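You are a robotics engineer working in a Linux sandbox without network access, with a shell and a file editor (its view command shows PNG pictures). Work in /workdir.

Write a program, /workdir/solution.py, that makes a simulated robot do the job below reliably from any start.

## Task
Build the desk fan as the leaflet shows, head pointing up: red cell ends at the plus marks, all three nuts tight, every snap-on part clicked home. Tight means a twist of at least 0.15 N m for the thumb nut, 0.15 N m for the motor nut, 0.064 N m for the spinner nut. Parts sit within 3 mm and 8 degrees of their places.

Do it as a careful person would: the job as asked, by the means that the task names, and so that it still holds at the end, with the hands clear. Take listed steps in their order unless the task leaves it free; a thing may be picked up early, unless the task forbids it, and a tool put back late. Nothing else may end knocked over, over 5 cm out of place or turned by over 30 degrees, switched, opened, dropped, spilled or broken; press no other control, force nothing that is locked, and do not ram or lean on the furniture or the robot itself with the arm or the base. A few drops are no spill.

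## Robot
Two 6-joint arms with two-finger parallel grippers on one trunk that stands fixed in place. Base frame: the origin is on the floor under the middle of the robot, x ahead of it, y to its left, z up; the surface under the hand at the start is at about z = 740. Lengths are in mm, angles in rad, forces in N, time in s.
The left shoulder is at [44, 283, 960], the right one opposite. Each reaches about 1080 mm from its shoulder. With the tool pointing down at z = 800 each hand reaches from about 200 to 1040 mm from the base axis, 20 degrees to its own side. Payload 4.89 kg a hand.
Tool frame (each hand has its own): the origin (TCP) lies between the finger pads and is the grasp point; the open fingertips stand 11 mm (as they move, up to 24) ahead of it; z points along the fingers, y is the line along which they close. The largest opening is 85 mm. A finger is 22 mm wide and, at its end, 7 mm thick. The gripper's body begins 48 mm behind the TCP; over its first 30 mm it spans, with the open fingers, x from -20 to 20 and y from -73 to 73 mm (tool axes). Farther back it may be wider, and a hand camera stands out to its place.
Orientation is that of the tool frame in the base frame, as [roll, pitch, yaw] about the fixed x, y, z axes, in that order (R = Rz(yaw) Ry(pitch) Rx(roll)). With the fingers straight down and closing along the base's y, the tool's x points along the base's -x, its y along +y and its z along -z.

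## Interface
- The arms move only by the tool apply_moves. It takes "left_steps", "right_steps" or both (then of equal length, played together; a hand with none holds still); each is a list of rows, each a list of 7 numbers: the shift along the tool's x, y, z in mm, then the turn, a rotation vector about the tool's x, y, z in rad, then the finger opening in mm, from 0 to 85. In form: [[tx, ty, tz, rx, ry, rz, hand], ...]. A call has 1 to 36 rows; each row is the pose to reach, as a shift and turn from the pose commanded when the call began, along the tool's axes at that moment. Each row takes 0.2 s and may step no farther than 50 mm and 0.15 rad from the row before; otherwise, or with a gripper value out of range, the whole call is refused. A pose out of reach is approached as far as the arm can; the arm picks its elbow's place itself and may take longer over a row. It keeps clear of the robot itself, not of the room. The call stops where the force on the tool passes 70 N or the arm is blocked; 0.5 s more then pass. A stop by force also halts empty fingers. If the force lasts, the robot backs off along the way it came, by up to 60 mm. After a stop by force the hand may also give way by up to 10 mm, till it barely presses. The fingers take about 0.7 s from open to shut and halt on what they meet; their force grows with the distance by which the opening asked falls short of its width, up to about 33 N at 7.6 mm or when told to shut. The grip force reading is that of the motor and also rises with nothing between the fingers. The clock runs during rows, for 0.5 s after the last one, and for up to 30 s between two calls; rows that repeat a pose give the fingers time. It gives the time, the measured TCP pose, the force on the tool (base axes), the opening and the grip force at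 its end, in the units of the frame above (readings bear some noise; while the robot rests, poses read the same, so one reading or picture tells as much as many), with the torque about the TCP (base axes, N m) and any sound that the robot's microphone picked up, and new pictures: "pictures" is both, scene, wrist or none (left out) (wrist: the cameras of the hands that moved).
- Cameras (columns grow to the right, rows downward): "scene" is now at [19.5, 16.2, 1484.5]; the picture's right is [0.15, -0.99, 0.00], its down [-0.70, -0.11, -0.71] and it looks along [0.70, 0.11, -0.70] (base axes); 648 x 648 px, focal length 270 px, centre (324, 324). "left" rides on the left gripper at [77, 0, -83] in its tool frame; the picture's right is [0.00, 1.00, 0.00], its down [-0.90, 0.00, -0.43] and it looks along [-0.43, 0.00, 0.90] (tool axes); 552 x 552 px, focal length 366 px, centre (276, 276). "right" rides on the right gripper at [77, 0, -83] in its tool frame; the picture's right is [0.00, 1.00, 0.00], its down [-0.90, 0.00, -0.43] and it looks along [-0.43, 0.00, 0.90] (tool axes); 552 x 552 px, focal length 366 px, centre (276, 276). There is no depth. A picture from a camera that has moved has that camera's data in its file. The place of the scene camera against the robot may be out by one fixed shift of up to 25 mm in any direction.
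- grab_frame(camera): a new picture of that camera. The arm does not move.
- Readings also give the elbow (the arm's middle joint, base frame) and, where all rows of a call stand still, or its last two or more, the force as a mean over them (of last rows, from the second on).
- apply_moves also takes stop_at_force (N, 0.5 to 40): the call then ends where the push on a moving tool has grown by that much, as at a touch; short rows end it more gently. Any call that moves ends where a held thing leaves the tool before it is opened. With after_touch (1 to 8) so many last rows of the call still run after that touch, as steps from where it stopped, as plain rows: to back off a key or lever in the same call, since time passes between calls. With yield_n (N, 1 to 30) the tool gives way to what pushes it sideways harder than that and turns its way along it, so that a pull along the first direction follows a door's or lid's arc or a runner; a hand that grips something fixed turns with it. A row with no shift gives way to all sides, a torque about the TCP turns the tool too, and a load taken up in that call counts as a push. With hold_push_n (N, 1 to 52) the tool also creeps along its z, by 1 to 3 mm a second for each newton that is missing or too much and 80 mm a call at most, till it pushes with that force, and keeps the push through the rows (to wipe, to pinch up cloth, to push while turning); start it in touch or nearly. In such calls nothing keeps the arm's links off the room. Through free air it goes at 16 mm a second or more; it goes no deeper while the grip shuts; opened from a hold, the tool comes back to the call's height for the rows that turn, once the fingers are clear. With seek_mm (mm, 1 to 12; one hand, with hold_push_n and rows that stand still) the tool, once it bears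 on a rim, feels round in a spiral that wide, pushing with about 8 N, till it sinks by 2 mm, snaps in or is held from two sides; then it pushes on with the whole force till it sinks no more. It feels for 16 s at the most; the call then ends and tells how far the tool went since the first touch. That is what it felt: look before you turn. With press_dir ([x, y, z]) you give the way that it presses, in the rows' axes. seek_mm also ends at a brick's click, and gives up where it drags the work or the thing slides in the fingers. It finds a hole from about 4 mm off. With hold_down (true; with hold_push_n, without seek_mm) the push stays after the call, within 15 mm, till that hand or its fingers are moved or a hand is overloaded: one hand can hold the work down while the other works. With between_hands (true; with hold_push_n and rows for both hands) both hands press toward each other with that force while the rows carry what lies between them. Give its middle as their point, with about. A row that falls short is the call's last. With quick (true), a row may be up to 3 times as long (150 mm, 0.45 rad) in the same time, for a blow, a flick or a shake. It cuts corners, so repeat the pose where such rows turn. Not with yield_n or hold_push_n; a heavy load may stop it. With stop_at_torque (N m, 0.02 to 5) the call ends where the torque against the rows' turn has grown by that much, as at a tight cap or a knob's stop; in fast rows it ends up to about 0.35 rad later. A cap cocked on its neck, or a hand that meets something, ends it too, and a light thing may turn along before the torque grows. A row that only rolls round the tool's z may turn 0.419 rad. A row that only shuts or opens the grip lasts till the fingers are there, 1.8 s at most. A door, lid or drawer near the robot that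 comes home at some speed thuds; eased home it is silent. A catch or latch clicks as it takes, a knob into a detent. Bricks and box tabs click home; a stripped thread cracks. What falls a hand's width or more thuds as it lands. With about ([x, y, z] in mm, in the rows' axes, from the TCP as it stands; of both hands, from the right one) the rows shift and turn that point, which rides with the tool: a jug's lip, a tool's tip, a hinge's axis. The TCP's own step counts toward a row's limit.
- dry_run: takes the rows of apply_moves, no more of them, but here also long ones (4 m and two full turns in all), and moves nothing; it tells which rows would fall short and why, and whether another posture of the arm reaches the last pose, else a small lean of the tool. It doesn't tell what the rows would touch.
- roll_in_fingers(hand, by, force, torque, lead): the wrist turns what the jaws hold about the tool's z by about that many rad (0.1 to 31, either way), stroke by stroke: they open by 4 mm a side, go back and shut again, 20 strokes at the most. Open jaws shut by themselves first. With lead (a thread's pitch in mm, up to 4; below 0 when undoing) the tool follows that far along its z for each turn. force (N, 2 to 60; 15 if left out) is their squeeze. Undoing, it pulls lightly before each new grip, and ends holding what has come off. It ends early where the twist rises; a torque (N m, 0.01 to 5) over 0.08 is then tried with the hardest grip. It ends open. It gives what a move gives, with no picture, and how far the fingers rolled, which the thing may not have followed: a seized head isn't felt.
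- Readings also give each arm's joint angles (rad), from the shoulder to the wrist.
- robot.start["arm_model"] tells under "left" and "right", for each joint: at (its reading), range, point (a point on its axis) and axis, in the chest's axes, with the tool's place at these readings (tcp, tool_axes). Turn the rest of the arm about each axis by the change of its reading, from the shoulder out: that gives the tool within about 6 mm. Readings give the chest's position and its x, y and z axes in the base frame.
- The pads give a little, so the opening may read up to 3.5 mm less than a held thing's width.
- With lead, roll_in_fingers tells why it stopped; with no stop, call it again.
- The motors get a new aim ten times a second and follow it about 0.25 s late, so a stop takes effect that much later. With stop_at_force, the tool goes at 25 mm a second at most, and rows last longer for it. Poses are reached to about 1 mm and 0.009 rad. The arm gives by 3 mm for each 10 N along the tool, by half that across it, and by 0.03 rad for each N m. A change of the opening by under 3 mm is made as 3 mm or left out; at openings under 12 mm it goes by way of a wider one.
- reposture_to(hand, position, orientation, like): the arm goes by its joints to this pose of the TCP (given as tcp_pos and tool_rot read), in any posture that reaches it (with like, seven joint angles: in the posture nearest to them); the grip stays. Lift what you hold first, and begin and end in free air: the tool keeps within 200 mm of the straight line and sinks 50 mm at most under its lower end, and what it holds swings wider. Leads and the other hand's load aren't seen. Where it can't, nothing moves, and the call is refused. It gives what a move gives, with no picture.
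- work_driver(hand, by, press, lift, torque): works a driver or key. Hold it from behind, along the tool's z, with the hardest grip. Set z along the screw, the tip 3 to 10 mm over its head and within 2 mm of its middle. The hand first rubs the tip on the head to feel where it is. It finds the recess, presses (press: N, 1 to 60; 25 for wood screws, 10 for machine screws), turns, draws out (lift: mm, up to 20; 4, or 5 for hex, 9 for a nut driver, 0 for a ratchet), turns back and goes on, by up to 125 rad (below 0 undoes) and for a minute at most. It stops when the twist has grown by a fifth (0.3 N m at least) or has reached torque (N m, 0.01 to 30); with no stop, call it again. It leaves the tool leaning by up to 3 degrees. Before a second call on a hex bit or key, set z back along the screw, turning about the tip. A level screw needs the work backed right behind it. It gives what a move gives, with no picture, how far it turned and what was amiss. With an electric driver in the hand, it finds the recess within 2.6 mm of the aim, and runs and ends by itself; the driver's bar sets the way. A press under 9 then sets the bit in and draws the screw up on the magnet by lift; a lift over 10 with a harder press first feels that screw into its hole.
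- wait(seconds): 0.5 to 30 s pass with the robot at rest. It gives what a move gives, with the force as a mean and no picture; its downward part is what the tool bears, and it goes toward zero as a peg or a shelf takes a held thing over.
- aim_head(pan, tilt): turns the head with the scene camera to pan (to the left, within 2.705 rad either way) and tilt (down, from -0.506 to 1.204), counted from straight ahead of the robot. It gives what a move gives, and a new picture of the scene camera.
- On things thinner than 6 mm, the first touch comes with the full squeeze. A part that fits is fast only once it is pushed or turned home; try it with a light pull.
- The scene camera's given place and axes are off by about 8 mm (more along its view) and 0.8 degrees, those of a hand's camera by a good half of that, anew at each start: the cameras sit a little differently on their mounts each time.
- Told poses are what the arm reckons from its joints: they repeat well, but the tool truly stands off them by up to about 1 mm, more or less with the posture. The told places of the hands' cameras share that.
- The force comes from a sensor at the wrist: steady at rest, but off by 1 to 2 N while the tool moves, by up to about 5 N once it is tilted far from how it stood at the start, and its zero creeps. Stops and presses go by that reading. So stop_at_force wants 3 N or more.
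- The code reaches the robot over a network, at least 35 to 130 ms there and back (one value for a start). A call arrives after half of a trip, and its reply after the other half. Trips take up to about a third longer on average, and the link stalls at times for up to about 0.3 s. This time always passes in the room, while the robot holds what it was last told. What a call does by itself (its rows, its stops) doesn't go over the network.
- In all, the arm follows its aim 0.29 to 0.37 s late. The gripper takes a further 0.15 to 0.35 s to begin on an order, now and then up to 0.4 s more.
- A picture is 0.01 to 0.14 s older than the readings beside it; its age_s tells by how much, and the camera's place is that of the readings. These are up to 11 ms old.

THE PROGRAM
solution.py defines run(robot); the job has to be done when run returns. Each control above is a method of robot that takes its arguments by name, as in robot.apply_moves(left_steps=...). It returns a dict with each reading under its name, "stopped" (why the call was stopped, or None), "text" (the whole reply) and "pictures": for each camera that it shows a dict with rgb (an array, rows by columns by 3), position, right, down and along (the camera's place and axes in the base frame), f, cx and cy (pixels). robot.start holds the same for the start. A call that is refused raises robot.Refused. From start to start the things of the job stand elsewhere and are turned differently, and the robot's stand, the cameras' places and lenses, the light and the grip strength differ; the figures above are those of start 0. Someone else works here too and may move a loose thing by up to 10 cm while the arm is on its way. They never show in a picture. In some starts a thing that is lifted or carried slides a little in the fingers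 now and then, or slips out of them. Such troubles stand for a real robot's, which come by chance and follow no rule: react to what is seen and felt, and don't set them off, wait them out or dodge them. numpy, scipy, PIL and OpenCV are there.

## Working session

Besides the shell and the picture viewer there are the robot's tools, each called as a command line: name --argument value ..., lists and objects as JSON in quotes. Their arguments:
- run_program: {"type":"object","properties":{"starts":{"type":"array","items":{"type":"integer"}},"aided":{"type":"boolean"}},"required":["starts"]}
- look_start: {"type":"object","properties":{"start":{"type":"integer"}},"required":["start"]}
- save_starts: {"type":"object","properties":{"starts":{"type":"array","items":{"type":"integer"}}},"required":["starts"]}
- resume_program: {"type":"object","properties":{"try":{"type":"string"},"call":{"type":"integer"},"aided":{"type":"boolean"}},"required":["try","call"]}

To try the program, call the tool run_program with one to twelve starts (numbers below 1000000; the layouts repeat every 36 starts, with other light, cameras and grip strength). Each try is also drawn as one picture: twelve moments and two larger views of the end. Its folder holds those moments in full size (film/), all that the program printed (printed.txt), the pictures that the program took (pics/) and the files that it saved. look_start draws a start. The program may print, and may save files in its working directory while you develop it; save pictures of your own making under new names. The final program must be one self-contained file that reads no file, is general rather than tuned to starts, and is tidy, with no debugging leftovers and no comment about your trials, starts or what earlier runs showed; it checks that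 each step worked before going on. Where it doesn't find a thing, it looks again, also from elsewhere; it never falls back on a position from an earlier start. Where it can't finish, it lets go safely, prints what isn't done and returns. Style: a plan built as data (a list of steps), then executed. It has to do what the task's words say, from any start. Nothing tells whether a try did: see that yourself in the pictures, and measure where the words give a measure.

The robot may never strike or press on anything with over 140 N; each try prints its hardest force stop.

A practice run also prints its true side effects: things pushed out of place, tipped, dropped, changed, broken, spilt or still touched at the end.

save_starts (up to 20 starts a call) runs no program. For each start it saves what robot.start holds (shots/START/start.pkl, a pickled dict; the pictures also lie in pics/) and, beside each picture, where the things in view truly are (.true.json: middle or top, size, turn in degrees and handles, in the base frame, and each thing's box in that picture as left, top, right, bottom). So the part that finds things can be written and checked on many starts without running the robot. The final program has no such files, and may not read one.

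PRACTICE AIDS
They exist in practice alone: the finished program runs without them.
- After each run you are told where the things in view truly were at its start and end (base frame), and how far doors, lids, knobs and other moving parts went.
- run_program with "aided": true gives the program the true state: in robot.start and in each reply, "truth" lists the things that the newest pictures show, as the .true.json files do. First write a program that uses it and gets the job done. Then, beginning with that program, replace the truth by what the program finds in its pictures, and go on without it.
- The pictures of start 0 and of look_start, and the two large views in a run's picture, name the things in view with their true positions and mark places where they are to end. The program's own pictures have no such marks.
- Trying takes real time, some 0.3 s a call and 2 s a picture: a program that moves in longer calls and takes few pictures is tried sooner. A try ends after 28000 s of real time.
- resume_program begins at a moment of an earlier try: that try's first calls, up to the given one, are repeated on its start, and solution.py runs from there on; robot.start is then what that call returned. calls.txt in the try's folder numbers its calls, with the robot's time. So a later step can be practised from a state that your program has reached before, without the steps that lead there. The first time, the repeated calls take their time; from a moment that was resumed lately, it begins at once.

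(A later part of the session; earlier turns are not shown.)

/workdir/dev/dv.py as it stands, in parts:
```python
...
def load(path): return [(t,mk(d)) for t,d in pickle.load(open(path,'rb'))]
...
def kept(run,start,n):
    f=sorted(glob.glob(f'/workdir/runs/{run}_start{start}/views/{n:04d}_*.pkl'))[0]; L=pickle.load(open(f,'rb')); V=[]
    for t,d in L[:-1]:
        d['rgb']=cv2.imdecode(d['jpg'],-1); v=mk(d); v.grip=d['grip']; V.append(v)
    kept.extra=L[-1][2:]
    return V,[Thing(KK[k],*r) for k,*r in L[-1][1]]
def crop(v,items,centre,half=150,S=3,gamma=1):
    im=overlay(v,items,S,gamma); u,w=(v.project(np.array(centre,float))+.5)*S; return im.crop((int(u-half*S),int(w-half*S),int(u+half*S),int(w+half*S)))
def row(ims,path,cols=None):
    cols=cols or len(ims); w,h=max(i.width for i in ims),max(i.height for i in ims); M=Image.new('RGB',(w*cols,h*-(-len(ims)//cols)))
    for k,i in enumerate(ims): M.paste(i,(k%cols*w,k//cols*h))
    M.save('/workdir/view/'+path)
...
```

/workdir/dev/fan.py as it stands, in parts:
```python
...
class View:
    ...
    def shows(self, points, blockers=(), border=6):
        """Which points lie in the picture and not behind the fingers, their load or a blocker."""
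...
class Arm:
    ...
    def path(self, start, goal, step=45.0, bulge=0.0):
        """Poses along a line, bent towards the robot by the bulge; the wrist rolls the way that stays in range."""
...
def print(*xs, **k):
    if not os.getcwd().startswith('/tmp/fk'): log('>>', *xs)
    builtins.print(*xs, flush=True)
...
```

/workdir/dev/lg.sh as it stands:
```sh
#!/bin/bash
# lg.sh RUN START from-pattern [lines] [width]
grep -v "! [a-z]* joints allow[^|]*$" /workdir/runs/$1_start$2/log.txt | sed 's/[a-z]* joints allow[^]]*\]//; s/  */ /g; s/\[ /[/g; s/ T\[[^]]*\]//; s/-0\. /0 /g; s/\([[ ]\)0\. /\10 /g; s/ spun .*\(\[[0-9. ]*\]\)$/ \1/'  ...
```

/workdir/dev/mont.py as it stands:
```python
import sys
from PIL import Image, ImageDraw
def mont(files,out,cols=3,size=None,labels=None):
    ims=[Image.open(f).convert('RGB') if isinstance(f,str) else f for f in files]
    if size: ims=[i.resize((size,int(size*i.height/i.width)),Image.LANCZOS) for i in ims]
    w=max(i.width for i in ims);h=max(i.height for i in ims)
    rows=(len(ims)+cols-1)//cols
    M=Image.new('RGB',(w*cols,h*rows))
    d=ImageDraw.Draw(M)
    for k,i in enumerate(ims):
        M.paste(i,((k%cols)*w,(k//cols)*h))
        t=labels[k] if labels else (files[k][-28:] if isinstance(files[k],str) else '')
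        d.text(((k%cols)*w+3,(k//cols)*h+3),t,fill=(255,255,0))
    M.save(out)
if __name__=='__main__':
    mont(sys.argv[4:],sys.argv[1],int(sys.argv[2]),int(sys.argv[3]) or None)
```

```bash
cd /workdir/dev && cat > /tmp/v1.py <<'EOF'
import sys; sys.path.insert(0,'/workdir/dev')
from dv import *
ims=[]
for st,n,c in ((1,653,(642,137,857)),(4,655,(587,145,860)),(7,823,(682,100,860))):
    V,T=kept('016',st,n)
    for v in V: ims.append(crop(v,[],c,80,3))
row(ims,'a.png',3)
EOF
python /tmp/v1.py; grep -n "def motor_shape" -A 22 ../src/b_shapes.py; grep -n "def motor_guard_shape" -A 26 ../src/b_shapes.py
```

```text
109:def motor_shape():
110-    """Its flats face along y."""
111-    half, x = math.asin(12 / 16), math.sqrt(16 ** 2 - 12 ** 2)
112-    s = Shape().box(-x, x, -12, 12, 0, 29.8).box(-13.8, 13.8, -8, 8, 0, 29.8).box(-15.5, 15.5, -4, 4, 0, 29.8)
113-    s.tube(0, 5, 0, 33.6).tube(0, 3, 0, 67.8).circle(5, 33.6, n=16).outline(3, 37, 66, n=12).circle(2.2, 67.8, n=10)
114-    for g, middle in zip(SIDES, (0, math.pi)):
115-        for z, n in ((29.8, 10), (4.7, 8), (0, 4)):
116-            s.circle(16, z, n=n, span=(middle - half, middle + half)).line((-x, g * 12.05, z), (x, g * 12.05, z), n)
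117-        for e in SIDES:
118-            s.line((e * x, g * 12.05, 4.7), (e * x, g * 12.05, 29.8), 6)
119-    return s
120-
121-
122-def motor_nut_shape():
123-    s = Shape().tube(9, 24.1, 14.3, 16.8).tube(21.4, 24.3, 0, 14.3).circle(21.4, 0, n=24)
124-    return s.circle(24.1, 16.8).circle(9.05, 16.8, n=32).circle(24.45, 0).outline(24.5, 0, 14)
125-
126-
127-BLADE = np.array([(15.6, -6.9, 1.9), (33.7, -16.2, 1.9), (47.3, -18.6, 1.9), (59.3, -11.3, 1.9), (65.1, 2.6, 3.8),
128-                  (65.3, 15.1, 6.7), (61.8, 25.7, 9.2), (55.8, 33.7, 11.3), (47.3, 37.4, 13.5), (39.3, 32.1, 13.4),
129-                  (31.1, 20.6, 13.4), (21.4, 11.0, 13.4), (15.4, 7.2, 13.4)])
130-
131-
85:def motor_guard_shape():
86-    s = Shape().tube(72.2, 75.1, 32.4, 58).tube(17, 19.8, 0, 24.2).tube(0, 27, 0, 3)
87-    s.circle(75.15, 58, n=90).circle(72.2, 32.4, n=60).circle(19.85, 24.2, n=32).circle(17.75, 24.2, n=32)
88-    s.circle(27, 3.1, n=32)
89-    for r0, r1, z0, z1 in ((27, 42, 0, 7), (42, 55, 6, 15), (55, 66, 14, 24), (66, 73, 23, 32)):
90-        s.tube(r0, r1, z0, z1)
91-    for g in SIDES:
92-        lug(s, g, 50, 58)
93-        s.box(g * 74, g * 93.3, -10.1, 10.1, 37.5, 48.2).line((g * 93.3, -10, 48.2), (g * 93.3, 10, 48.2), 6)
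94-        for e in SIDES:
95-            s.line((g * 78, e * 10.1, 48.2), (g * 93, e * 10.1, 48.2), 5)
96-    return s
97-
98-
99-def cap_shape():
100-    s = Shape().box(-7.5, 7.5, -20.2, 20.2, 9, 15.7)
101-    s.rect(-7.75, 7.75, -20.4, 20.4, 15.9, 5, 14).rect(-7.75, 7.75, -20.4, 20.4, 8.8, 5, 14)
102-    for g in SIDES:
103-        s.box(-4.6, 4.6, g * 17.5, g * 20.6, 0, 9).line((-4.6, g * 20.6, 0), (4.6, g * 20.6, 0), 4)
104-        for e, y in product(SIDES, (17.3, 20.6)):
105-            s.line((e * 4.6, g * y, 0), (e * 4.6, g * y, 8), 3)
106-    return s
107-
108-
109-def motor_shape():
110-    """Its flats face along y."""
111-    half, x = math.asin(12 / 16), math.sqrt(16 ** 2 - 12 ** 2)
```

View /workdir/view/a.png

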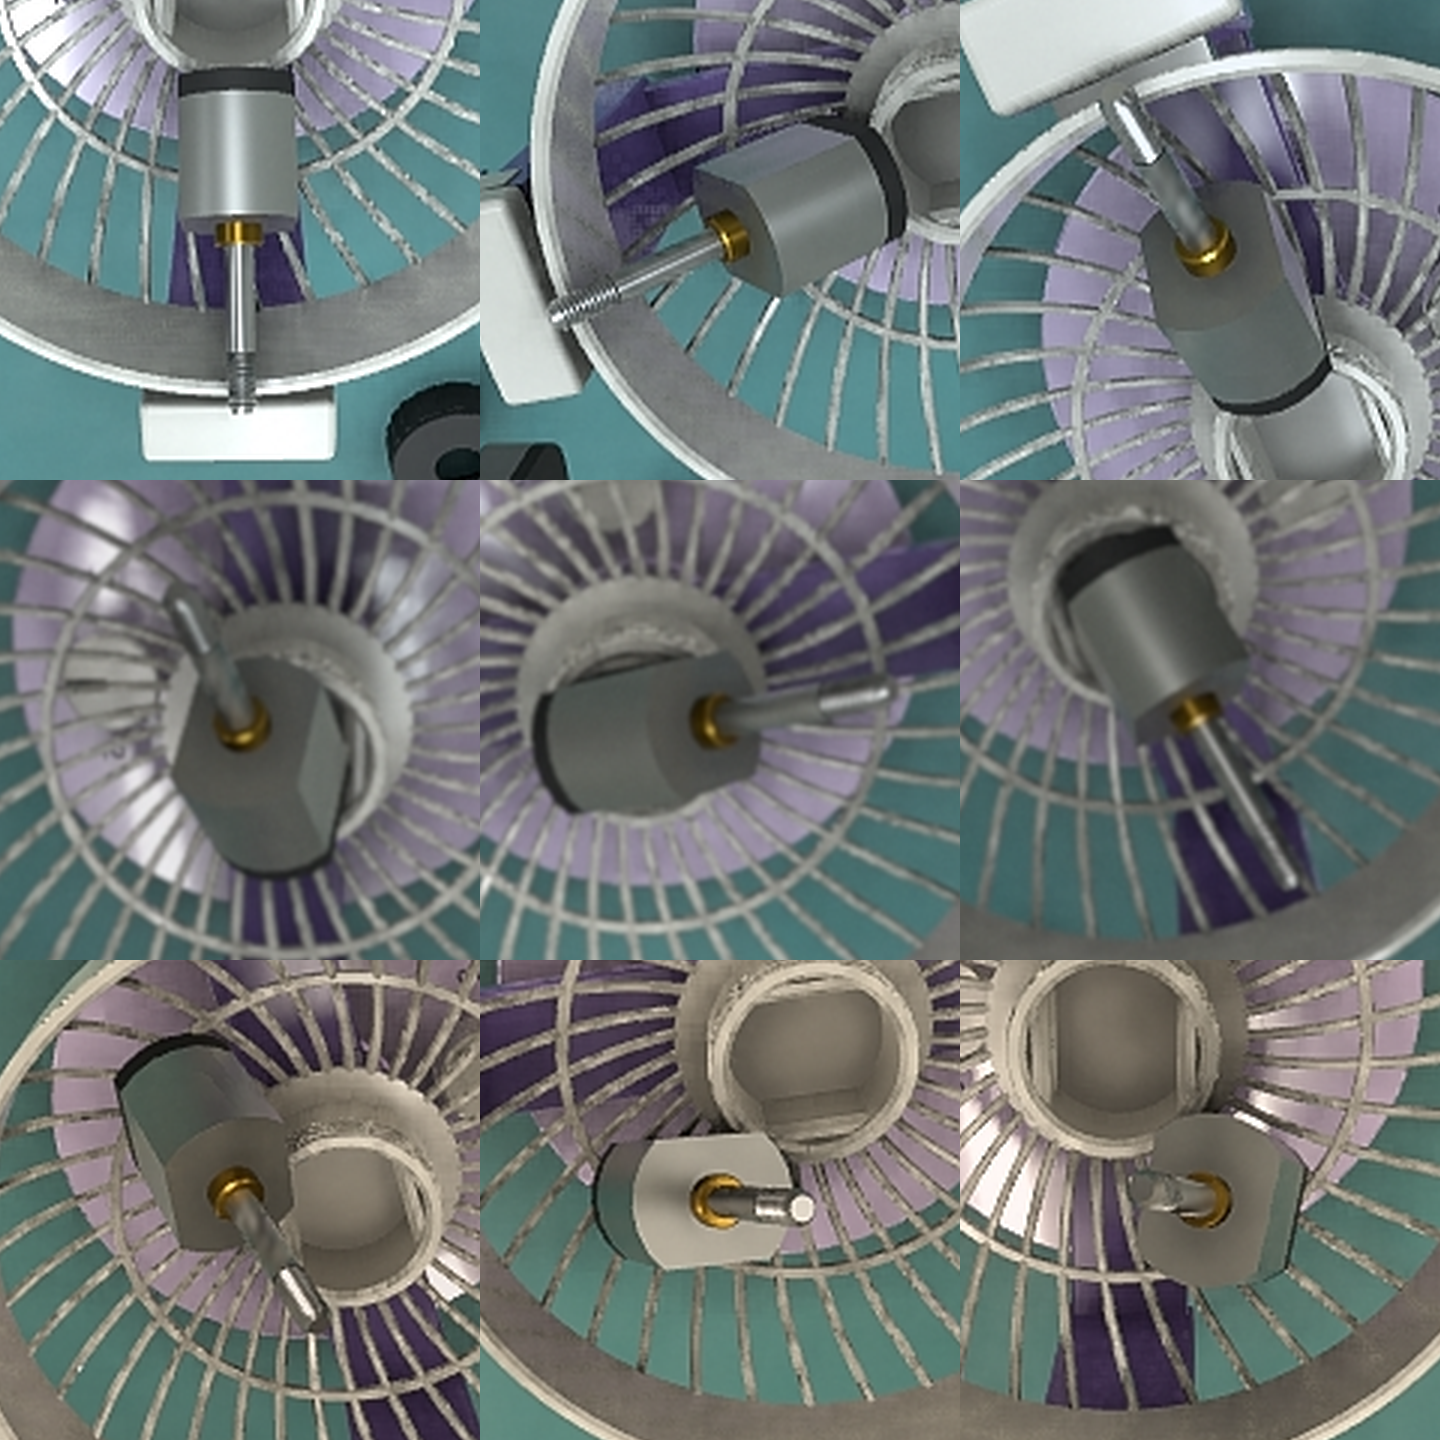

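```bash
cd /workdir; for f in runs/01[0-6]_start*/log.txt; do grep -B7 "slipped out" $f | grep -v "stock\|steady" | sed "s|^|${f:5:11} |" | grep "take \|slipped\|left the tool\|load \|grip \|touch" | cut -c1-170; done | head -90; head -3 runs/016_start1/calls.txt | cut -c1-300
```

```text
013_start1/   [553] take right motor(647.2,-167.8,739.5 y68.8 t0.0) cost 5.0 taking 1.0 lean 0 w 24
013_start1/   [564] load motor [ 0.46  0.23 -0.17] r[-0.1  0.5  0.1] s0.82/73 | wide [ 0.49  0.22 -0.03] r[-0.1  0.8  0.2] s0.89/71 w 23.90
013_start1/   [565] ! heard: thud | stopped in row 10 (right hand): the held thing left the tool; the commanded pose is now the measured one
013_start1/ >> motor: the motor slipped out of the fingers.
013_start1/   [584] take right motor(645.4,-80.2,740.1 y74.9 t0.2) cost 5.0 taking 1.0 lean 0 w 24
013_start1/   [595] load motor [-0.03  0.06  0.07] r[ 0.1  0.2 -0. ] s0.76/70 | wide [-0.06  0.05  0.2 ] r[ 0.1  0.3 -0. ] s0.79/70 w 23.90
013_start1/ >> motor: the motor slipped out of the fingers.
013_start8/   [430] load pivot cap [-0.18  0.    0.6 ] r[ 0.   0.9 -0.1] s0.60/43 | wide [-3.55  0.15  3.4 ] r[ 0.  -5.1 -0.1] s0.93/46 w 41.20
013_start8/   [431] ! heard: thud | stopped in row 5 (right hand): the held thing left the tool; the commanded pose is now the measured one
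013_start8/ >> first pivot cap: the pivot cap slipped out of the fingers.
014_start11   [85] take left cell(541.9,530.9,740.2 y57.6 t0.0) cost 14.5 taking 0.9 lean 0 w 18.2
014_start11   [95] grip cell [-0.27  0.11 -0.4 ] r[ 0. -0. -0.] s0.71/60 TRUE[-0.1 -0.2  1. ] t1/0 y0
014_start11   [97] ! stopped in row 9 (left hand): the held thing left the tool; the commanded pose is now the measured one
014_start11 >> first cell: the cell slipped out of the fingers.
014_start13   [278] take left pivot cap(948.4,4.6,740.1 y2.2 t0.0) cost 4.9 taking 3.6 lean 30 w 41.2
014_start13   [288] grip pivot cap [-0.7 -0.  -0.4] r[ 0.  -0.4  0. ] s0.70/42 TRUE[-0.1  0.4 -1.2] t0/1 y-1
014_start13   [291] ! stopped in row 8 (left hand): the held thing left the tool; the commanded pose is now the measured one
014_start13 >> far parts fetched: the pivot cap slipped out of the fingers.
014_start13   [507] load pivot cap [-0.01  0.   -0.23] r[-0.  -0.   0.2] s0.78/16 | wide [-5.64  0.    1.18] r[ 0.  11.6 -0. ] s0.75/16 TRUE[-0.7 -0.1 -1.9] t90/0 y-36
014_start13   [509] touch [ 0.18 -0.34  9.43] F[ 1.  -0.1  0.9] T[-0.01  0.15  0.04]
014_start13   [512] ! heard: thud | stopped in row 15 (left hand): the held thing left the tool; the commanded pose is now the measured one
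014_start13 >> Trouble: the pivot cap slipped out of the fingers.
014_start14   [188] take left speed knob(875.2,220.8,740.8 y82.5 t0.0) cost 3.9 taking 0.9 lean 0 w 24
014_start14   [198] grip speed knob [0.96 0.06 0.1 ] r[-0.  -0.1  0.2] s0.80/77 TRUE[ 0.8 -0.3  0.3] t0/0 y0
014_start14   [200] ! stopped in row 9 (left hand): the held thing left the tool; the commanded pose is now the measured one
014_start14 >> speed knob: the speed knob slipped out of the fingers.
014_start16   [93] take left cell(526.4,316.3,748.4 y-1.4 t0.0) cost 18.9 taking 5.4 lean 0 w 18.2
014_start16   [103] grip cell [0.23 0.42 0.39] r[0.1 0.4 0.3] s0.73/62 TRUE[ 0.2 -0.3  1.3] t0/1 y-0
014_start16   [104] ! stopped in row 5 (left hand): the held thing left the tool; the commanded pose is now the measured one
014_start16 >> first cell: the cell slipped out of the fingers.
014_start8/   [161] take left deck(641.9,303.8,740.2 y-89.8 t0.1) cost 2.3 taking 0.9 lean 0 w 43.8
014_start8/   [171] grip deck [ 0.12 -0.19  0.05] r[-0.1  0.3 -0. ] s0.70/161 TRUE[ 0.2 -0.5 -0.7] t0/0 y0
014_start8/   [173] ! stopped in row 10 (left hand): the held thing left the tool; the commanded pose is now the measured one
014_start8/ >> deck: the deck slipped out of the fingers.
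015_start1/   [109] take left cell(551.6,613.2,740.1 y-0.3 t0.1) cost 15.2 taking 1.6 lean 0 w 18.2
015_start1/   [119] grip cell [ 0.01  0.18 -0.15] r[ 0.   0.4 -0.1] s0.93/51 TRUE[-0.4 -0.2  0.2] t0/1 y0
015_start1/   [120] ! stopped in row 5 (left hand): the held thing left the tool; the commanded pose is now the measured one
015_start1/ >> second cell: the cell slipped out of the fingers.
015_start11   [169] take right deck(583.1,260.8,740.0 y67.7 t0.1) cost 2.3 taking 1.0 lean 0 w 43.8
015_start11   [179] grip deck [ 0.25  0.6  -0.24] r[-0.   0.2 -0.4] s0.69/161 TRUE[-0.5 -0.9 -2.4] t0/0 y0
015_start11   [180] ! stopped in row 5 (right hand): the held thing left the tool; the commanded pose is now the measured one
015_start11 >> deck: the deck slipped out of the fingers.
015_start18   [110] take left cell(632.3,457.7,740.3 y91.8 t0.0) cost 2.6 taking 1.3 lean 0 w 64.6
015_start18   [120] grip cell [ 0.17  0.25 -0.35] r[ 0.  -0.  -0.1] s0.96/45 TRUE[ 1.  -0.6  1.1] t36/0 y-1
015_start18   [122] ! stopped in row 7 (left hand): the held thing left the tool; the commanded pose is now the measured one
015_start18 >> second cell: the cell slipped out of the fingers.
016_start1/   [156] take left cell(592.5,696.9,739.9 y114.8 t0.0) cost 14.5 taking 1.0 lean 0 w 18.2
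016_start1/   [166] grip cell [ 0.76 -0.42  0.01] r[-0.1  0.   0.1] s0.65/63 TRUE[ 0.5 -0.   0.1] t1/0 y0
016_start1/   [168] ! stopped in row 6 (left hand): the held thing left the tool; the commanded pose is now the measured one
016_start1/ >> first cell: the cell slipped out of the fingers.
016_start10   [327] grip yoke [ 0.16  0.56 -0.33] r[ 0. -0.  0.] s0.82/58 TRUE[-0.3 -0.8  0.4] t0/0 y1
016_start10   [329] ! stopped in row 4 (left hand): the held thing left the tool; the commanded pose is now the measured one
016_start10 >> yoke: the yoke slipped out of the fingers.
016_start10   [898] take right spinner nut(807.1,-219.3,739.8 y64.5 t0.0) cost 3.9 taking 0.9 lean 0 w 25.4
016_start10   [908] grip spinner nut [-0.12 -0.11 -0.21] r[-0.  -0.1 -0. ] s0.70/44 
016_start10   [910] ! heard: thud | stopped in row 11 (right hand): the held thing left the tool; the commanded pose is now the measured one
016_start10 >> spinner nut: the spinner nut slipped out of the fingers.
016_start11   [690] take left motor(814.9,132.9,739.7 y34.2 t0.1) cost 2.3 taking 0.9 lean 0 w 6
016_start11   [700] grip motor [-0.15  0.27 -0.  ] r[-0.1  0.  -0.2] s0.93/60 TRUE[ 0.5 -0.3  0.5] t0/0 y-0
016_start11   [701] ! stopped in row 5 (left hand): the held thing left the tool; the commanded pose is now the measured one
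016_start11 >> motor: the motor slipped out of the fingers.
016_start8/   [118] take left cell(716.0,161.3,751.1 y3.6 t7.3) cost 12.8 taking 11.5 lean 18 w 18.2
016_start8/   [128] grip cell [-0.2   0.17 -0.27] r[ 0.  -0.  -0.5] s0.63/47 TRUE[ 0.4 -1.   0.7] t8/7 y-1
016_start8/   [130] ! stopped in row 5 (left hand): the held thing left the tool; the commanded pose is now the measured one
016_start8/ >> Trouble: the cell slipped out of the fingers.
1 0.1 s grab_frame
2 0.9 s grab_frame
3 4.9 s apply_moves
```

```bash
cd /workdir && dev/lg.sh 016 3 "^DROP.*push pin" 75 190
```

```text
DROP 945 push pin (849.9,276.5,916.1 y0.2 t0.2) 4/14
>> first push pin: the push pin was dropped for practice.
 [952] finds 0.67(879.5,280.7,747.8 y-90.8 t90.9) 0.53(893.3,285.6,762.4 y-145.7 t168.9) 0.48(893.5,279.1,763.8 y162.7 t158.6) 0.39(898.6,287.5,737.3 y-163.6 t16.6)
 [958] made out push pin(879.3,280.7,745.5 y102.6 t90.0) 0.67 True 
 [959] take left push pin(879.3,280.7,745.5 y102.6 t90.0) cost 16.7 taking 15.4 lean 90 w 13
 [968] gripped 13.00 off [0.21 0 -0.47] open 0.95 F[0.8 0.3 0.3]
 [969] grip push pin [-0.65 0.01 -0.29] r[0 0 -0.] s0.71/33 
 [974] load push pin [-0.06 -0.07 0.3 ] r[0 0 0.] s0.78/26 | wide [-0.27 -0.06 0.56] r[0 0 0.] s0.81/26 
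 [977] set down push pin(819.9,202.6,744.8 y73.9 t89.8)
 [983] made out push pin(820.0,202.4,745.4 y73.8 t89.4) 0.64 True 
 [984] take left push pin(820.0,202.4,745.4 y73.8 t89.4) cost 13.9 taking 12.6 lean 72 w 13
 [994] gripped 11.90 off [0.03 0 0.61] open 2.56 F[0.8 -0.2 0.6]
 [995] grip push pin [0.3 0.41 0.24] r[0.1 0 0 ] s0.97/27 
 [999] load push pin [0.01 -0.97 -0.39] r[0 0.1 0 ] s0.96/25 | wide [-0.32 -0.98 0.09] r[0 0 -0.] s0.96/25 
 [1002] set down push pin(821.4,202.5,739.9 y27.9 t14.5)
 [1008] made out push pin(796.5,147.2,745.6 y154.6 t89.5) 0.66 True 
 [1015] fan base(725.1,21.3,739.8 y-98.5 t0.0) [-0.04 0.14 -0.1 ] r[0 0 -0.] s0.83/1161 [1.67 1.67]
 [1015] take left push pin(796.5,147.2,745.6 y154.6 t89.5) cost 6.9 taking 5.6 lean 45 w 13
 [1024] gripped 13.00 off [0 0 -0.36] open 0.96 F[1. -1.3 0.3]
 [1025] grip push pin [0.66 -0.22 0.12] r[0 -0.1 0 ] s0.95/35 
 [1029] load push pin [-0.25 0.13 -0.19] r[0 0 0.] s0.97/34 | wide [-0.25 0.13 -0.19] r[0 0 0.] s0.97/34 
 [1032] set down push pin(720.1,200.1,738.9 y19.5 t0.1)
 [1038] made out push pin(720.4,199.7,738.6 y5.5 t0.6) 0.68 False 
== first push pin @1039 t=2348 cpu=220 mem=457 07:21
 [1045] fan base(725.0,21.4,739.7 y-98.5 t0.0) [0.11 0 -0.03] r[0 0 -0.] s0.87/1162 [1.75 1.74]
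 [1045] take left push pin(720.2,199.6,738.8 y5.5 t0.0) cost 6.1 taking 1.4 lean 0 w 13
 [1054] gripped 13.00 off [-0.2 0 0.64] open 0.95 F[0.8 0.4 0 ]
 [1055] grip push pin [-0.02 -0.07 0.12] r[0 0. -0.] s0.72/28 
 [1059] load push pin [0.17 0.05 0.64] r[0 0 -0.] s0.79/22 | wide [0.07 0.05 0.76] r[0 0 -0.] s0.79/22 
 [1059] seat base(725.2,21.4,739.6 y-98.5 t0.0) [-0.34 0.33 -0.18] r[0 0 -0.] s0.68/321
 [1061] touch [-0.22 0.25 3.37] F[-0.1 0.4 1.3]
 [1069] fan base(724.8,21.7,739.5 y-98.5 t0.0) [0.48 -0.43 0.14] r[0 0 0.1] s0.82/1102 [1.66 1.67]
 [1069] check push pin (-0.5,0.4,1.4 y-0.0 t1.3) 0.92 145 0.92 
== second push pin @1069 t=2417 cpu=234 mem=457 07:22
 [1069] take left push pin(969.0,110.9,740.1 y-0.0 t0.0) cost 9.3 taking 3.3 lean 20 w 13
 [1073] missing ['push pin']
>> second push pin: the push pin is no longer where it was.
== second push pin @1074 t=2429 cpu=235 mem=457 07:22
 [1105] missing []
 [1112] fan base(725.3,21.3,739.6 y-98.5 t0.0) [-0.13 -0.04 -0.02] r[0 0 0.] s0.84/1245 [1.71 1.71]
 [1112] take left push pin(968.0,110.5,739.9 y0.0 t0.0) cost 9.3 taking 3.3 lean 20 w 13
 [1116] made out push pin(973.1,110.1,762.0 y-112.3 t178.8) 0.63 True 
>> second push pin: the push pin does not look as it should.
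 [1117] take left push pin(973.1,110.1,762.0 y-112.3 t178.8) cost 24.9 taking 23.7 lean 126 w 13
 [1126] ! stopped in row 2 (left hand): the held thing left the tool; the commanded pose is now the measured one
 [1126] gripped 0.00 off [-0.35 0 0.52] open 1.62 F[0.5 0.4 0.1]
>> Trouble: the fingers did not close on the push pin.
 [1127] take left push pin(973.2,110.0,761.7 y-112.3 t179.5) cost 24.9 taking 23.6 lean 126 w 13
 [1131] missing ['push pin']
>> Trouble: the push pin is no longer where it was.
== second push pin @1132 t=2531 cpu=245 mem=457 07:24
 [1163] missing []
 [1170] fan base(725.2,21.3,739.6 y-98.5 t0.0) [0.06 0.04 -0.09] r[0 0 -0.] s0.87/1244 [1.76 1.75]
 [1170] take left push pin(968.3,88.3,739.7 y0.0 t0.0) cost 9.5 taking 3.5 lean 20 w 13
 [1174] missing ['push pin']
>> second push pin: the push pin is no longer where it was.
== second push pin @1175 t=2600 cpu=249 mem=457 07:26
 [1206] missing []
 [1213] fan base(725.2,21.3,739.5 y-98.5 t0.0) [0.06 0.07 -0.05] r[0 0 0.] s0.84/1244 [1.67 1.67]
 [1213] take left push pin(972.5,88.1,740.2 y-0.0 t0.0) cost 9.7 taking 3.6 lean 20 w 13
 [1217] missing ['push pin']
>> second push pin: the push pin is no longer where it was.
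== second push pin @1218 t=2669 cpu=254 mem=457 07:27
 [1249] missing []
 [1256] fan base(725.3,21.4,739.5 y-98.5 t0.0) [-0.22 -0.02 0.06] r[0 0 -0.] s0.84/1249 [1.71 1.7 ]
 [1256] take left push pin(972.5,88.2,739.9 y0.0 t0.0) cost 9.7 taking 3.6 lean 20 w 13
 [1260] missing ['push pin']
>> second push pin: the push pin is no longer where it was.
== second push pin @1261 t=2738 cpu=259 mem=457 07:28
 [1292] missing []
 [1299] fan base(725.1,21.4,739.5 y-98.5 t0.0) [0.16 -0.08 0.08] r[0 0 -0.] s0.85/1245 [1.71 1.72]
 [1299] take left push pin(969.3,88.3,739.8 y0.0 t0.0) cost 9.6 taking 3.5 lean 20 w 13
 [1303] missing ['push pin']
>> second push pin: the push pin is no longer where it was.
== second push pin @1304 t=2806 cpu=263 mem=457 07:29
```

```bash
cd /workdir && dev/lg.sh 016 5 "^DROP.*push pin" 90 170
```

```text
DROP 1009 push pin (831.2,145.6,916.4 y-8.1 t0.0) 13/15
>> first push pin: the push pin was dropped for practice.
 [1016] finds 0.39(902.0,350.6,737.9 y-56.9 t6.0) 0.32(896.9,341.4,768.2 y54.2 t143.5) 0.30(907.3,359.1,742.7 y120.8 t40.5) 0.30(898.3,343.1,768.7 y-109.5 t152.4)
 [1022] made out push pin(901.0,348.5,739.4 y97.9 t0.1) 0.50 False 
 [1028] made out push pin(901.1,348.6,739.2 y172.7 t1.1) 0.49 False 
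== first push pin @1029 t=2356 cpu=209 mem=455 07:20
 [1035] fan base(748.7,135.5,740.0 y-83.4 t0.0) [0.2 -0.11 0.04] r[0 0 0.] s0.75/1219 [1.48 1.48]
 [1035] take left push pin(900.9,348.5,739.5 y97.9 t0.0) cost 9.3 taking 4.7 lean 0 w 13
 [1044] gripped 12.80 off [0.17 0 0.85] open 4.22 F[-0.1 0.2 0.4]
 [1045] grip push pin [0.02 0.09 0.2 ] r[0 0.1 0 ] s0.84/23 
 [1049] load push pin [-0.09 -0.31 0.28] r[0 0 0.] s0.75/19 | wide [-0.09 -0.31 0.28] r[0 0 0.] s0.75/19 
 [1049] seat base(748.9,135.4,740.1 y-83.4 t0.0) [0 0.04 -0.19] r[0 0 -0.] s0.84/184
 [1051] touch [0.51 -0.17 -1.83] F[1.1 0.1 3.1]
 [1059] fan base(748.9,135.4,739.9 y-83.4 t0.0) [-0.08 0.03 0.17] r[0 0 0.1] s0.79/1158 [1.51 1.49]
 [1059] check push pin (-0.7,0.6,1.4 y0.1 t1.0) 0.90 126 0.89 
== second push pin @1059 t=2418 cpu=217 mem=455 07:21
 [1059] take left push pin(900.8,348.4,739.5 y-0.0 t0.0) cost 6.1 taking 1.4 lean 0 w 13
 [1063] missing ['push pin']
>> second push pin: the push pin is no longer where it was.
== second push pin @1064 t=2433 cpu=220 mem=455 07:21
 [1095] missing ['push pin']
 [1095] finds 0.48(839.4,146.9,869.4 y65.9 t29.4) 0.46(824.1,144.1,898.4 y57.9 t153.1) 0.42(836.5,146.5,870.4 y-78.6 t17.8) 0.37(838.0,147.0,865.5 y-5.1 t17.6)
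 [1101] made out push pin(831.8,145.5,867.1 y74.8 t1.4) 0.46 True 
 [1107] made out push pin(831.8,145.6,867.5 y67.6 t1.7) 0.48 True 
 [1139] missing ['push pin']
 [1139] finds 0.38(822.2,149.7,896.5 y54.3 t140.8) 0.38(839.8,141.3,870.0 y-25.6 t32.8) 0.38(824.0,149.4,907.4 y64.6 t163.0) 0.34(825.8,148.2,898.3 y121.1 t158.8)
 [1145] made out push pin(831.8,145.6,867.1 y170.5 t1.6) 0.47 True 
 [1151] made out push pin(831.9,145.6,867.1 y-58.8 t1.6) 0.47 True 
 [1157] made out push pin(832.0,145.5,867.3 y65.3 t1.8) 0.57 True 
>> second push pin: no push pin is seen standing ready.
 [1165] fan base(748.9,135.4,740.1 y-83.3 t0.0) [0.13 -0.14 0.01] r[0 0 -0.] s0.81/1246 [1.55 1.55]
 [1165] take left push pin(832.0,145.5,867.3 y65.3 t1.8) cost 8.2 taking 6.9 lean 0 w 13
 [1174] gripped 12.80 off [-0.24 0 0.39] open 4.85 F[-0.4 -0.3 0.4]
 [1175] grip push pin [0.17 -0.04 0.25] r[0 0. -0.] s0.82/20 
 [1179] load push pin [-0.01 -0.46 -0.28] r[0 0 -0.] s0.88/18 | wide [-0.18 -0.44 0.01] r[0 0 -0.] s0.93/17 
 [1182] set down push pin(849.8,279.6,739.0 y65.6 t0.3)
 [1188] made out push pin(849.6,280.0,739.2 y53.1 t0.5) 0.65 False 
== second push pin @1189 t=2693 cpu=280 mem=481 07:27
 [1195] fan base(749.0,135.3,740.1 y-83.4 t0.0) [-0.13 0.1 -0.09] r[0 0 -0.] s0.75/1282 [1.37 1.37]
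 [1195] take left push pin(849.5,279.9,739.3 y53.1 t0.0) cost 6.1 taking 1.4 lean 0 w 13
 [1204] gripped 12.80 off [-0.77 0 -0.15] open 0.95 F[0.2 0 0.5]
 [1205] grip push pin [0.4 0.03 0.33] r[0 0 -0.] s0.42/26 
 [1209] load push pin [-0.04 -0.09 -0.01] r[0 0 0.] s1.00/16 | wide [-0.04 -0.09 -0.01] r[0 0 0.] s1.00/16 
 [1209] seat base(748.9,135.4,740.0 y-83.4 t0.0) [0.2 -0.03 0.02] r[0 0 -0.] s0.58/275
 [1211] touch [-0.31 0.08 -0.77] F[-1.3 0.4 1.4]
 [1219] fan base(749.1,135.4,740.0 y-83.4 t0.0) [0.15 0.14 -0.05] r[0 0 0.] s0.71/1219 [1.27 1.28]
 [1219] check push pin (-0.0,-1.0,1.5 y-0.0 t1.8) 0.81 138 0.81 
== push pins pushed home @1219 t=2754 cpu=288 mem=481 07:28
 [1219] check push pin (1.6,3.2,0.5 y-0.1 t3.0) 0.34 107 0.11 
>> push pins pushed home: the push pin does not sit on its seat.
 [1226] finds 0.28(681.0,135.4,903.8 y161.0 t136.1) 0.25(658.8,121.5,875.6 y-36.6 t132.0) 0.23(676.5,131.7,897.2 y131.9 t133.7) 0.23(657.8,119.3,875.4 y-80.8 t45.0)
 [1232] made out push pin(667.2,125.9,900.4 y93.7 t179.1) 0.57 True 
 [1238] made out push pin(667.3,125.7,867.5 y-18.9 t0.6) 0.58 True 
 [1246] fan base(749.2,135.5,740.0 y-83.4 t0.0) [0.65 -0.18 0.24] r[0 0 -0.] s0.71/1275 [1.33 1.34]
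 [1246] take right push pin(667.3,125.7,867.5 y-18.9 t0.6) cost 7.3 taking 6.0 lean 9 w 13
 [1255] gripped 12.80 off [-0.11 0 0.28] open 4.59 F[1.2 0.6 0.5]
 [1256] grip push pin [-0.16 0.01 -0.03] r[0 -0.1 0 ] s0.82/21 
 [1260] load push pin [-0.07 -0.1 -0.02] r[0 0 0.] s0.83/18 | wide [-0.07 -0.1 -0.02] r[0 0 0.] s0.83/18 
 [1263] set down push pin(679.7,-29.1,738.9 y-18.8 t0.3)
 [1269] made out push pin(679.0,-29.5,739.5 y107.3 t0.2) 0.64 False 
== push pins pushed home @1270 t=2890 cpu=332 mem=481 07:31
 [1277] fan base(749.9,135.3,740.2 y-83.4 t0.0) [-0.77 0.09 -0.21] r[0 0 0.] s0.70/1295 [1.27 1.27]
 [1277] take left push pin(679.0,-29.5,739.6 y107.3 t0.0) cost 6.1 taking 1.4 lean 0 w 13
 [1286] gripped 12.80 off [-0.09 0 -0.34] open 0.95 F[-0.7 -0.2 0.1]
 [1287] grip push pin [-0.17 0.06 0.16] r[0 0. 0.] s0.73/26 
 [1291] load push pin [0.13 -0.26 1.11] r[0 -0.1 0 ] s0.87/19 | wide [0.13 -0.26 1.11] r[0 -0.1 0 ] s0.87/19 
 [1291] seat base(749.1,135.4,740.0 y-83.4 t0.0) [-0.1 -0.12 -0.09] r[0 0 -0.] s0.84/192
 [1293] touch [0.69 -0.13 -2.14] F[0.5 0.4 1.8]
 [1301] fan base(749.0,135.3,739.9 y-83.4 t0.0) [-0.23 0.12 0.02] r[0 0 0.] s0.72/1238 [1.29 1.29]
 [1301] check push pin (0.5,0.7,1.5 y-0.0 t0.8) 0.88 126 0.86 
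 [1301] check push pin (3.1,-2.8,-1.3 y0.0 t2.6) 0.31 90 0.10 
>> push pins pushed home: the push pin does not sit on its seat.
 [1308] finds 0.39(821.5,142.4,895.8 y-93.8 t134.9) 0.35(847.3,156.0,868.8 y-18.5 t49.2) 0.33(840.4,148.7,876.2 y-74.3 t45.2) 0.33(843.4,144.1,876.0 y96.0 t50.9)
 [1314] made out push pin(830.8,145.4,867.3 y81.9 t0.5) 0.62 True 
 [1321] fan base(748.7,135.4,739.9 y-83.4 t0.0) [0.07 -0.04 0.01] r[0 0 -0.] s0.77/1244 [1.51 1.51]
 [1321] take left push pin(830.8,145.4,867.3 y81.9 t0.5) cost 7.5 taking 6.2 lean 0 w 13
 [1330] gripped 12.80 off [0.22 0 -0.44] open 4.58 F[0.1 0.9 -0.2]
 [1331] grip push pin [-0.25 -0.26 0.18] r[-0.1 0.1 0 ] s0.84/20 
 [1335] load push pin [-0.02 -0.26 -0.34] r[0 0 -0.] s0.94/17 | wide [-0.02 -0.26 -0.34] r[0 0 -0.] s0.94/17 
 [1338] set down push pin(750.4,320.4,739.4 y81.7 t0.4)
 [1344] made out push pin(750.1,320.8,739.4 y68.6 t0.8) 0.62 False 
== push pins pushed home @1345 t=3066 cpu=374 mem=481 07:35
 [1351] fan base(748.8,135.4,739.9 y-83.4 t0.0) [0.01 0.09 0.11] r[0 0 0.] s0.80/1155 [1.55 1.54]
 [1351] check push pin (0.8,3.3,-0.9 y0.0 t2.2) 0.31 98 0.10 
>> push pins pushed home: the push pin does not sit on its seat.
 [1358] finds 0.44(750.0,320.7,738.8 y48.6 t0.9) 0.38(749.7,323.2,737.4 y144.1 t5.9) 0.38(750.0,321.1,741.1 y139.0 t5.8) 0.36(749.6,325.6,740.9 y74.3 t17.9)
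 [1364] made out push pin(750.2,320.7,739.0 y-114.2 t0.6) 0.51 False 
== push pins pushed home @1365 t=3109 cpu=383 mem=481 07:36
 [1371] fan base(748.8,135.5,740.1 y-83.4 t0.0) [0 -0.04 -0.07] r[0 0 0.] s0.81/1214 [1.57 1.57]
 [1371] take left push pin(750.0,320.5,738.5 y68.6 t0.0) cost 9.3 taking 4.6 lean 0 w 13
```

```bash
cd /workdir/dev && ls ../runs/016_start3/views | sed -n '/^09[3-9]/,$p' | tr '\n' ' '; cat > /tmp/v1.py <<'EOF'
import sys; sys.path.insert(0,'/workdir/dev')
from dv import *
import glob
ims=[]
c=np.array([970,105,748.])
for f in sorted(glob.glob('/workdir/runs/016_start3/views/*.pkl')):
    n=int(f.split('/')[-1][:4])
    if n<40 or n in (952,1073,1116,1131,1174) or 'at_push' in f and n<945:
        V,T=kept('016',3,n)
        V=sorted([v for v in V if v.shows(c[None])[0]],key=lambda v:np.linalg.norm(v.eye-c))[:2]
        for v in V:
            im=crop(v,[],c,50,3); ImageDraw.Draw(im).text((2,2),str(n),fill='yellow'); ims.append(im)
row(ims,'a.png',4)
EOF
python /tmp/v1.py
```

```text
0932_fan.pkl 0936_at_push_pin.pkl 0942_grip_push_pin.pkl 0952_lost_push_pin.pkl 0958_close_push_pin.pkl 0963_at_push_pin.pkl 0969_grip_push_pin.pkl 0974_load_push_pin.pkl 0983_close_push_pin.pkl 0988_at_push_pin.pkl 0995_grip_push_pin.pkl 0999_load_push_pin.pkl 1008_close_push_pin.pkl 1015_fan.pkl 1019_at_push_pin.pkl 1025_grip_push_pin.pkl 1029_load_push_pin.pkl 1038_close_push_pin.pkl 1045_fan.pkl 1049_at_push_pin.pkl 1055_grip_push_pin.pkl 1059_load_push_pin.pkl 1069_fan.pkl 1073_at_push_pin.pkl 1105_survey.pkl 1112_fan.pkl 1116_at_push_pin.pkl 1121_at_push_pin.pkl 1131_at_push_pin.pkl 1163_survey.pkl 1170_fan.pkl 1174_at_push_pin.pkl 1206_survey.pkl 1213_fan.pkl 1217_at_push_pin.pkl 1249_survey.pkl 1256_fan.pkl 1260_at_push_pin.pkl 1292_survey.pkl 1299_fan.pkl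 1303_at_push_pin.pkl 1335_survey.pkl 1342_fan.pkl 1346_at_push_pin.pkl 
```

View /workdir/view/a.png

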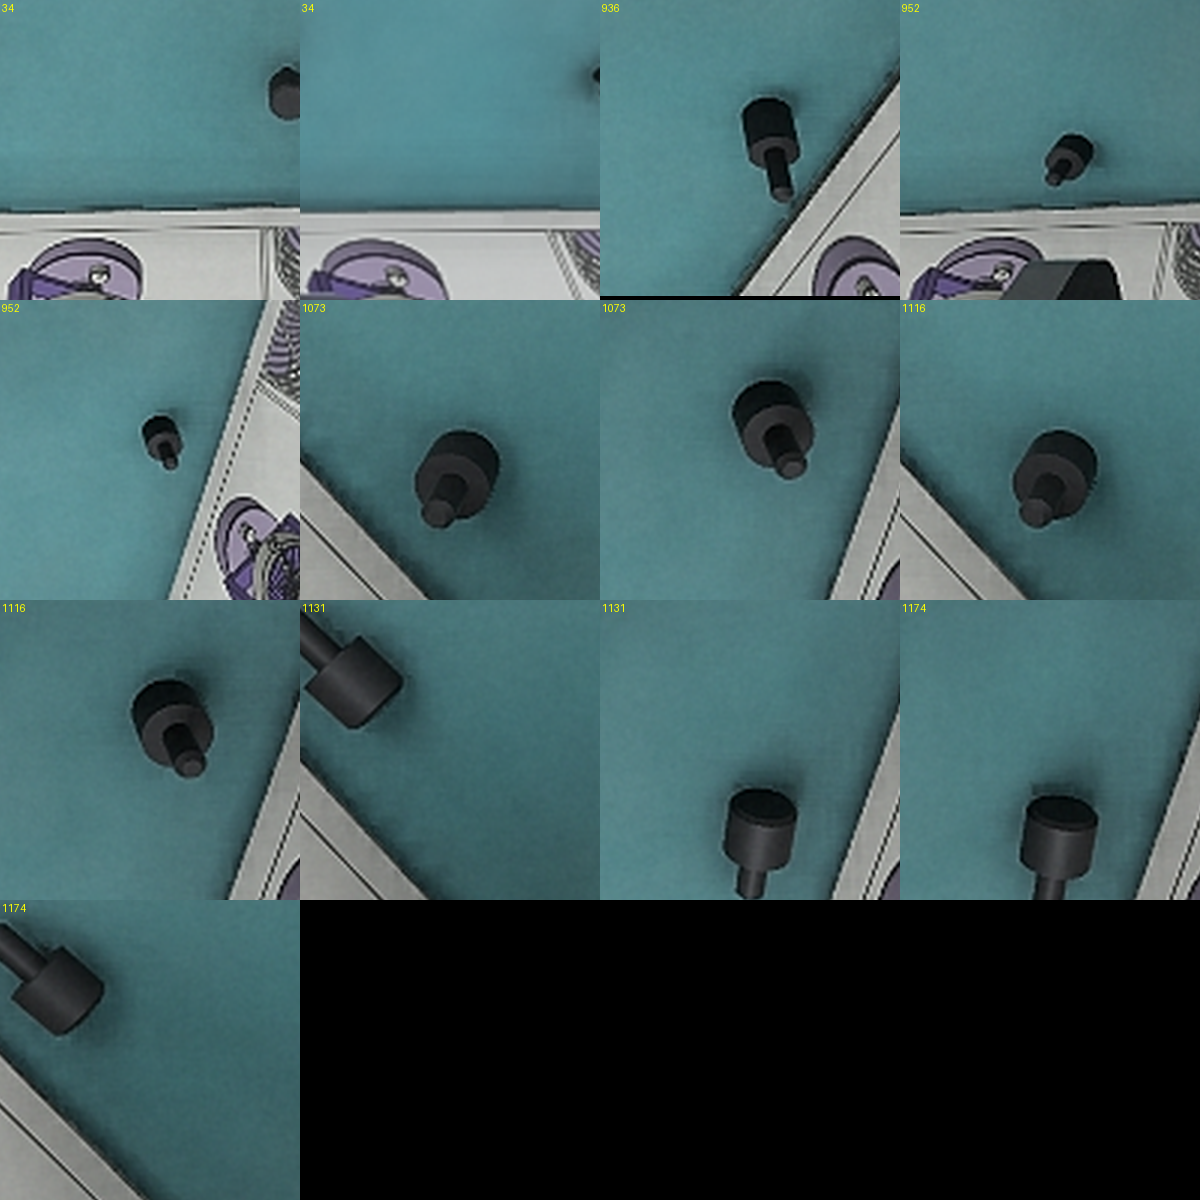

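```bash
cd /workdir && grep -n "push pin\|DROP\|^==\|heard" runs/016_start3/log.txt | cut -c1-170 | sed -n 1,75p; python - <<'EOF'
import pickle,glob
for f in sorted(glob.glob('/workdir/runs/016_start3/states/*.pkl'))[1:3]:
    st=pickle.load(open(f,'rb')); print(st['n'],[(k,p[:3,3].round()) for k,p,*_ in st['things'] if k in('push pin','leaflet')])
EOF
```

```text
1:== parts found @0 t=0 cpu=1 mem=89 06:16
3:== right camera trued up @34 t=45 cpu=37 mem=285 06:20
5:== left camera trued up @44 t=92 cpu=40 mem=285 06:21
7:== ballast @55 t=116 cpu=42 mem=285 06:21
20:== first cell @85 t=183 cpu=52 mem=285 06:23
29:== first cell @96 t=213 cpu=54 mem=285 06:24
39:== first cell @107 t=239 cpu=59 mem=285 06:25
53:== second cell @138 t=310 cpu=63 mem=285 06:27
65:== speed board @163 t=366 cpu=65 mem=285 06:28
76:  [188] ! heard: snap
81:== deck @197 t=438 cpu=68 mem=285 06:29
90:DROP 217 deck (724.7,21.5,831.5 y-96.4 t0.0) 9/10
109:== deck @262 t=594 cpu=89 mem=457 06:33
122:  [287] ! heard: snap
127:== speed knob @296 t=667 cpu=93 mem=457 06:35
138:  [321] ! heard: snap
143:== far parts fetched @330 t=746 cpu=96 mem=457 06:36
144:== yoke @330 t=746 cpu=111 mem=457 06:37
150:  [334] stock push pin(849.3,278.8,740.3 y0.0 t0.0) [ 0.5  -2.25 -1.12] r[ 0. -0.  0.] s0.94/103 0.93
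159:== thumb nut @354 t=812 cpu=114 mem=457 06:38
184:== motor guard @459 t=1061 cpu=118 mem=457 06:46
196:== first pivot cap @483 t=1112 cpu=122 mem=457 06:47
203:  [502] ! heard: thud
204:DROP 503 pivot cap (876.1,204.9,882.8 y56.0 t0.3) 3/25
207:  [510] stock push pin(946.4,152.0,739.7 y-0.0 t0.0) [-2.22  4.14 -0.6 ] r[-0. -0. -0.] s0.19/149 0.05
208:  [510] stock push pin(849.8,276.5,739.1 y0.0 t0.0) [ 0.19 -0.34  0.16] r[0. 0. 0.] s0.94/136 0.90
226:== first pivot cap @565 t=1314 cpu=155 mem=457 06:52
239:== second pivot cap @595 t=1370 cpu=158 mem=457 06:54
252:== pivot caps pushed home @626 t=1434 cpu=162 mem=457 06:55
265:  [636] ! heard: snap
269:  [639] ! heard: snap
276:== motor @656 t=1506 cpu=165 mem=457 06:58
289:== motor nut @687 t=1572 cpu=168 mem=457 06:59
308:== rotor @746 t=1701 cpu=172 mem=457 07:04
315:  [765] ! heard: thud
316:DROP 766 rotor (826.3,448.3,904.0 y57.0 t0.1) 3/16
319:  [773] stock push pin(850.0,276.2,739.3 y0.0 t0.0) [0.26 0.43 0.45] r[-0. -0.  0.] s0.86/104 0.83
322:== rotor @780 t=1778 cpu=183 mem=457 07:05
335:== spinner nut @811 t=1842 cpu=187 mem=457 07:07
358:== domed guard @901 t=2052 cpu=190 mem=457 07:15
370:== first push pin @925 t=2098 cpu=193 mem=457 07:16
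373:  [932] take left push pin(850.3,276.6,739.7 y0.0 t0.0) cost 6.1 taking 1.4 lean 0 w 13
374:  [936] stock push pin(850.3,276.6,739.7 y0.0 t0.0) [-0.32 -0.13 -1.3 ] r[ 0. -0. -0.] s0.95/98 0.93
376:  [942] grip push pin [ 0.02 -0.25  0.  ] r[-0.1 -0.   0. ] s0.64/26 
377:  [944] ! heard: thud
378:DROP 945 push pin (849.9,276.5,916.1 y0.2 t0.2) 4/14
379:>> first push pin: the push pin was dropped for practice.
381:  [958] made out push pin(879.3,280.7,745.5 y102.6 t90.0) 0.67 True 
382:  [959] take left push pin(879.3,280.7,745.5 y102.6 t90.0) cost 16.7 taking 15.4 lean 90 w 13
383:  [963] stock push pin(879.3,280.7,745.5 y102.6 t90.0) [ 0.15 -0.06 -0.24] r[ 0.1 -0.3 -0. ] s0.88/116 0.75
385:  [969] grip push pin [-0.65  0.01 -0.29] r[-0.  0. -0.] s0.71/33 
386:  [974] load push pin [-0.06 -0.07  0.3 ] r[-0. -0.  0.] s0.78/26 | wide [-0.27 -0.06  0.56] r[-0. -0.  0.] s0.81/26 
387:  [977] set down push pin(819.9,202.6,744.8 y73.9 t89.8)
388:  [983] made out push pin(820.0,202.4,745.4 y73.8 t89.4) 0.64 True 
389:  [984] take left push pin(820.0,202.4,745.4 y73.8 t89.4) cost 13.9 taking 12.6 lean 72 w 13
390:  [988] stock push pin(820.0,202.4,745.4 y73.8 t89.4) [-0.14  0.2   0.59] r[0.1 0.4 0. ] s0.89/118 0.76
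392:  [995] grip push pin [0.3  0.41 0.24] r[ 0.1 -0.   0. ] s0.97/27 
393:  [999] load push pin [ 0.01 -0.97 -0.39] r[-0.   0.1 -0. ] s0.96/25 | wide [-0.32 -0.98  0.09] r[-0.  0. -0.] s0.96/25 
394:  [1002] set down push pin(821.4,202.5,739.9 y27.9 t14.5)
395:  [1008] made out push pin(796.5,147.2,745.6 y154.6 t89.5) 0.66 True 
397:  [1015] take left push pin(796.5,147.2,745.6 y154.6 t89.5) cost 6.9 taking 5.6 lean 45 w 13
398:  [1019] stock push pin(796.5,147.2,745.6 y154.6 t89.5) [ 0.02  0.28 -0.33] r[ 0. -0.  0.] s0.94/120 0.80
400:  [1025] grip push pin [ 0.66 -0.22  0.12] r[ 0.  -0.1 -0. ] s0.95/35 
401:  [1029] load push pin [-0.25  0.13 -0.19] r[-0.  0.  0.] s0.97/34 | wide [-0.25  0.13 -0.19] r[-0.  0.  0.] s0.97/34 
402:  [1032] set down push pin(720.1,200.1,738.9 y19.5 t0.1)
403:  [1038] made out push pin(720.4,199.7,738.6 y5.5 t0.6) 0.68 False 
404:== first push pin @1039 t=2348 cpu=220 mem=457 07:21
407:  [1045] take left push pin(720.2,199.6,738.8 y5.5 t0.0) cost 6.1 taking 1.4 lean 0 w 13
408:  [1049] stock push pin(720.2,199.6,738.8 y5.5 t0.0) [-0.09  0.1   0.  ] r[ 0. -0.  0.] s0.94/98 0.93
410:  [1055] grip push pin [-0.02 -0.07  0.12] r[ 0.  0. -0.] s0.72/28 
411:  [1059] load push pin [0.17 0.05 0.64] r[ 0. -0. -0.] s0.79/22 | wide [0.07 0.05 0.76] r[ 0. -0. -0.] s0.79/22 
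415:  [1069] check push pin (-0.5,0.4,1.4 y-0.0 t1.3) 0.92 145 0.92 
416:  [1069] steady push pin [-0.86  0.05  0.08] r[ 0. -0. -0.] s0.92/146
417:== second push pin @1069 t=2417 cpu=234 mem=457 07:22
419:  [1069] take left push pin(969.0,110.9,740.1 y-0.0 t0.0) cost 9.3 taking 3.3 lean 20 w 13
34 [('leaflet', array([998., 105., 740.])), ('push pin', array([946., 152., 740.])), ('push pin', array([849., 279., 740.]))]
44 [('leaflet', array([998., 105., 740.])), ('push pin', array([946., 152., 740.])), ('push pin', array([849., 279., 740.]))]
```

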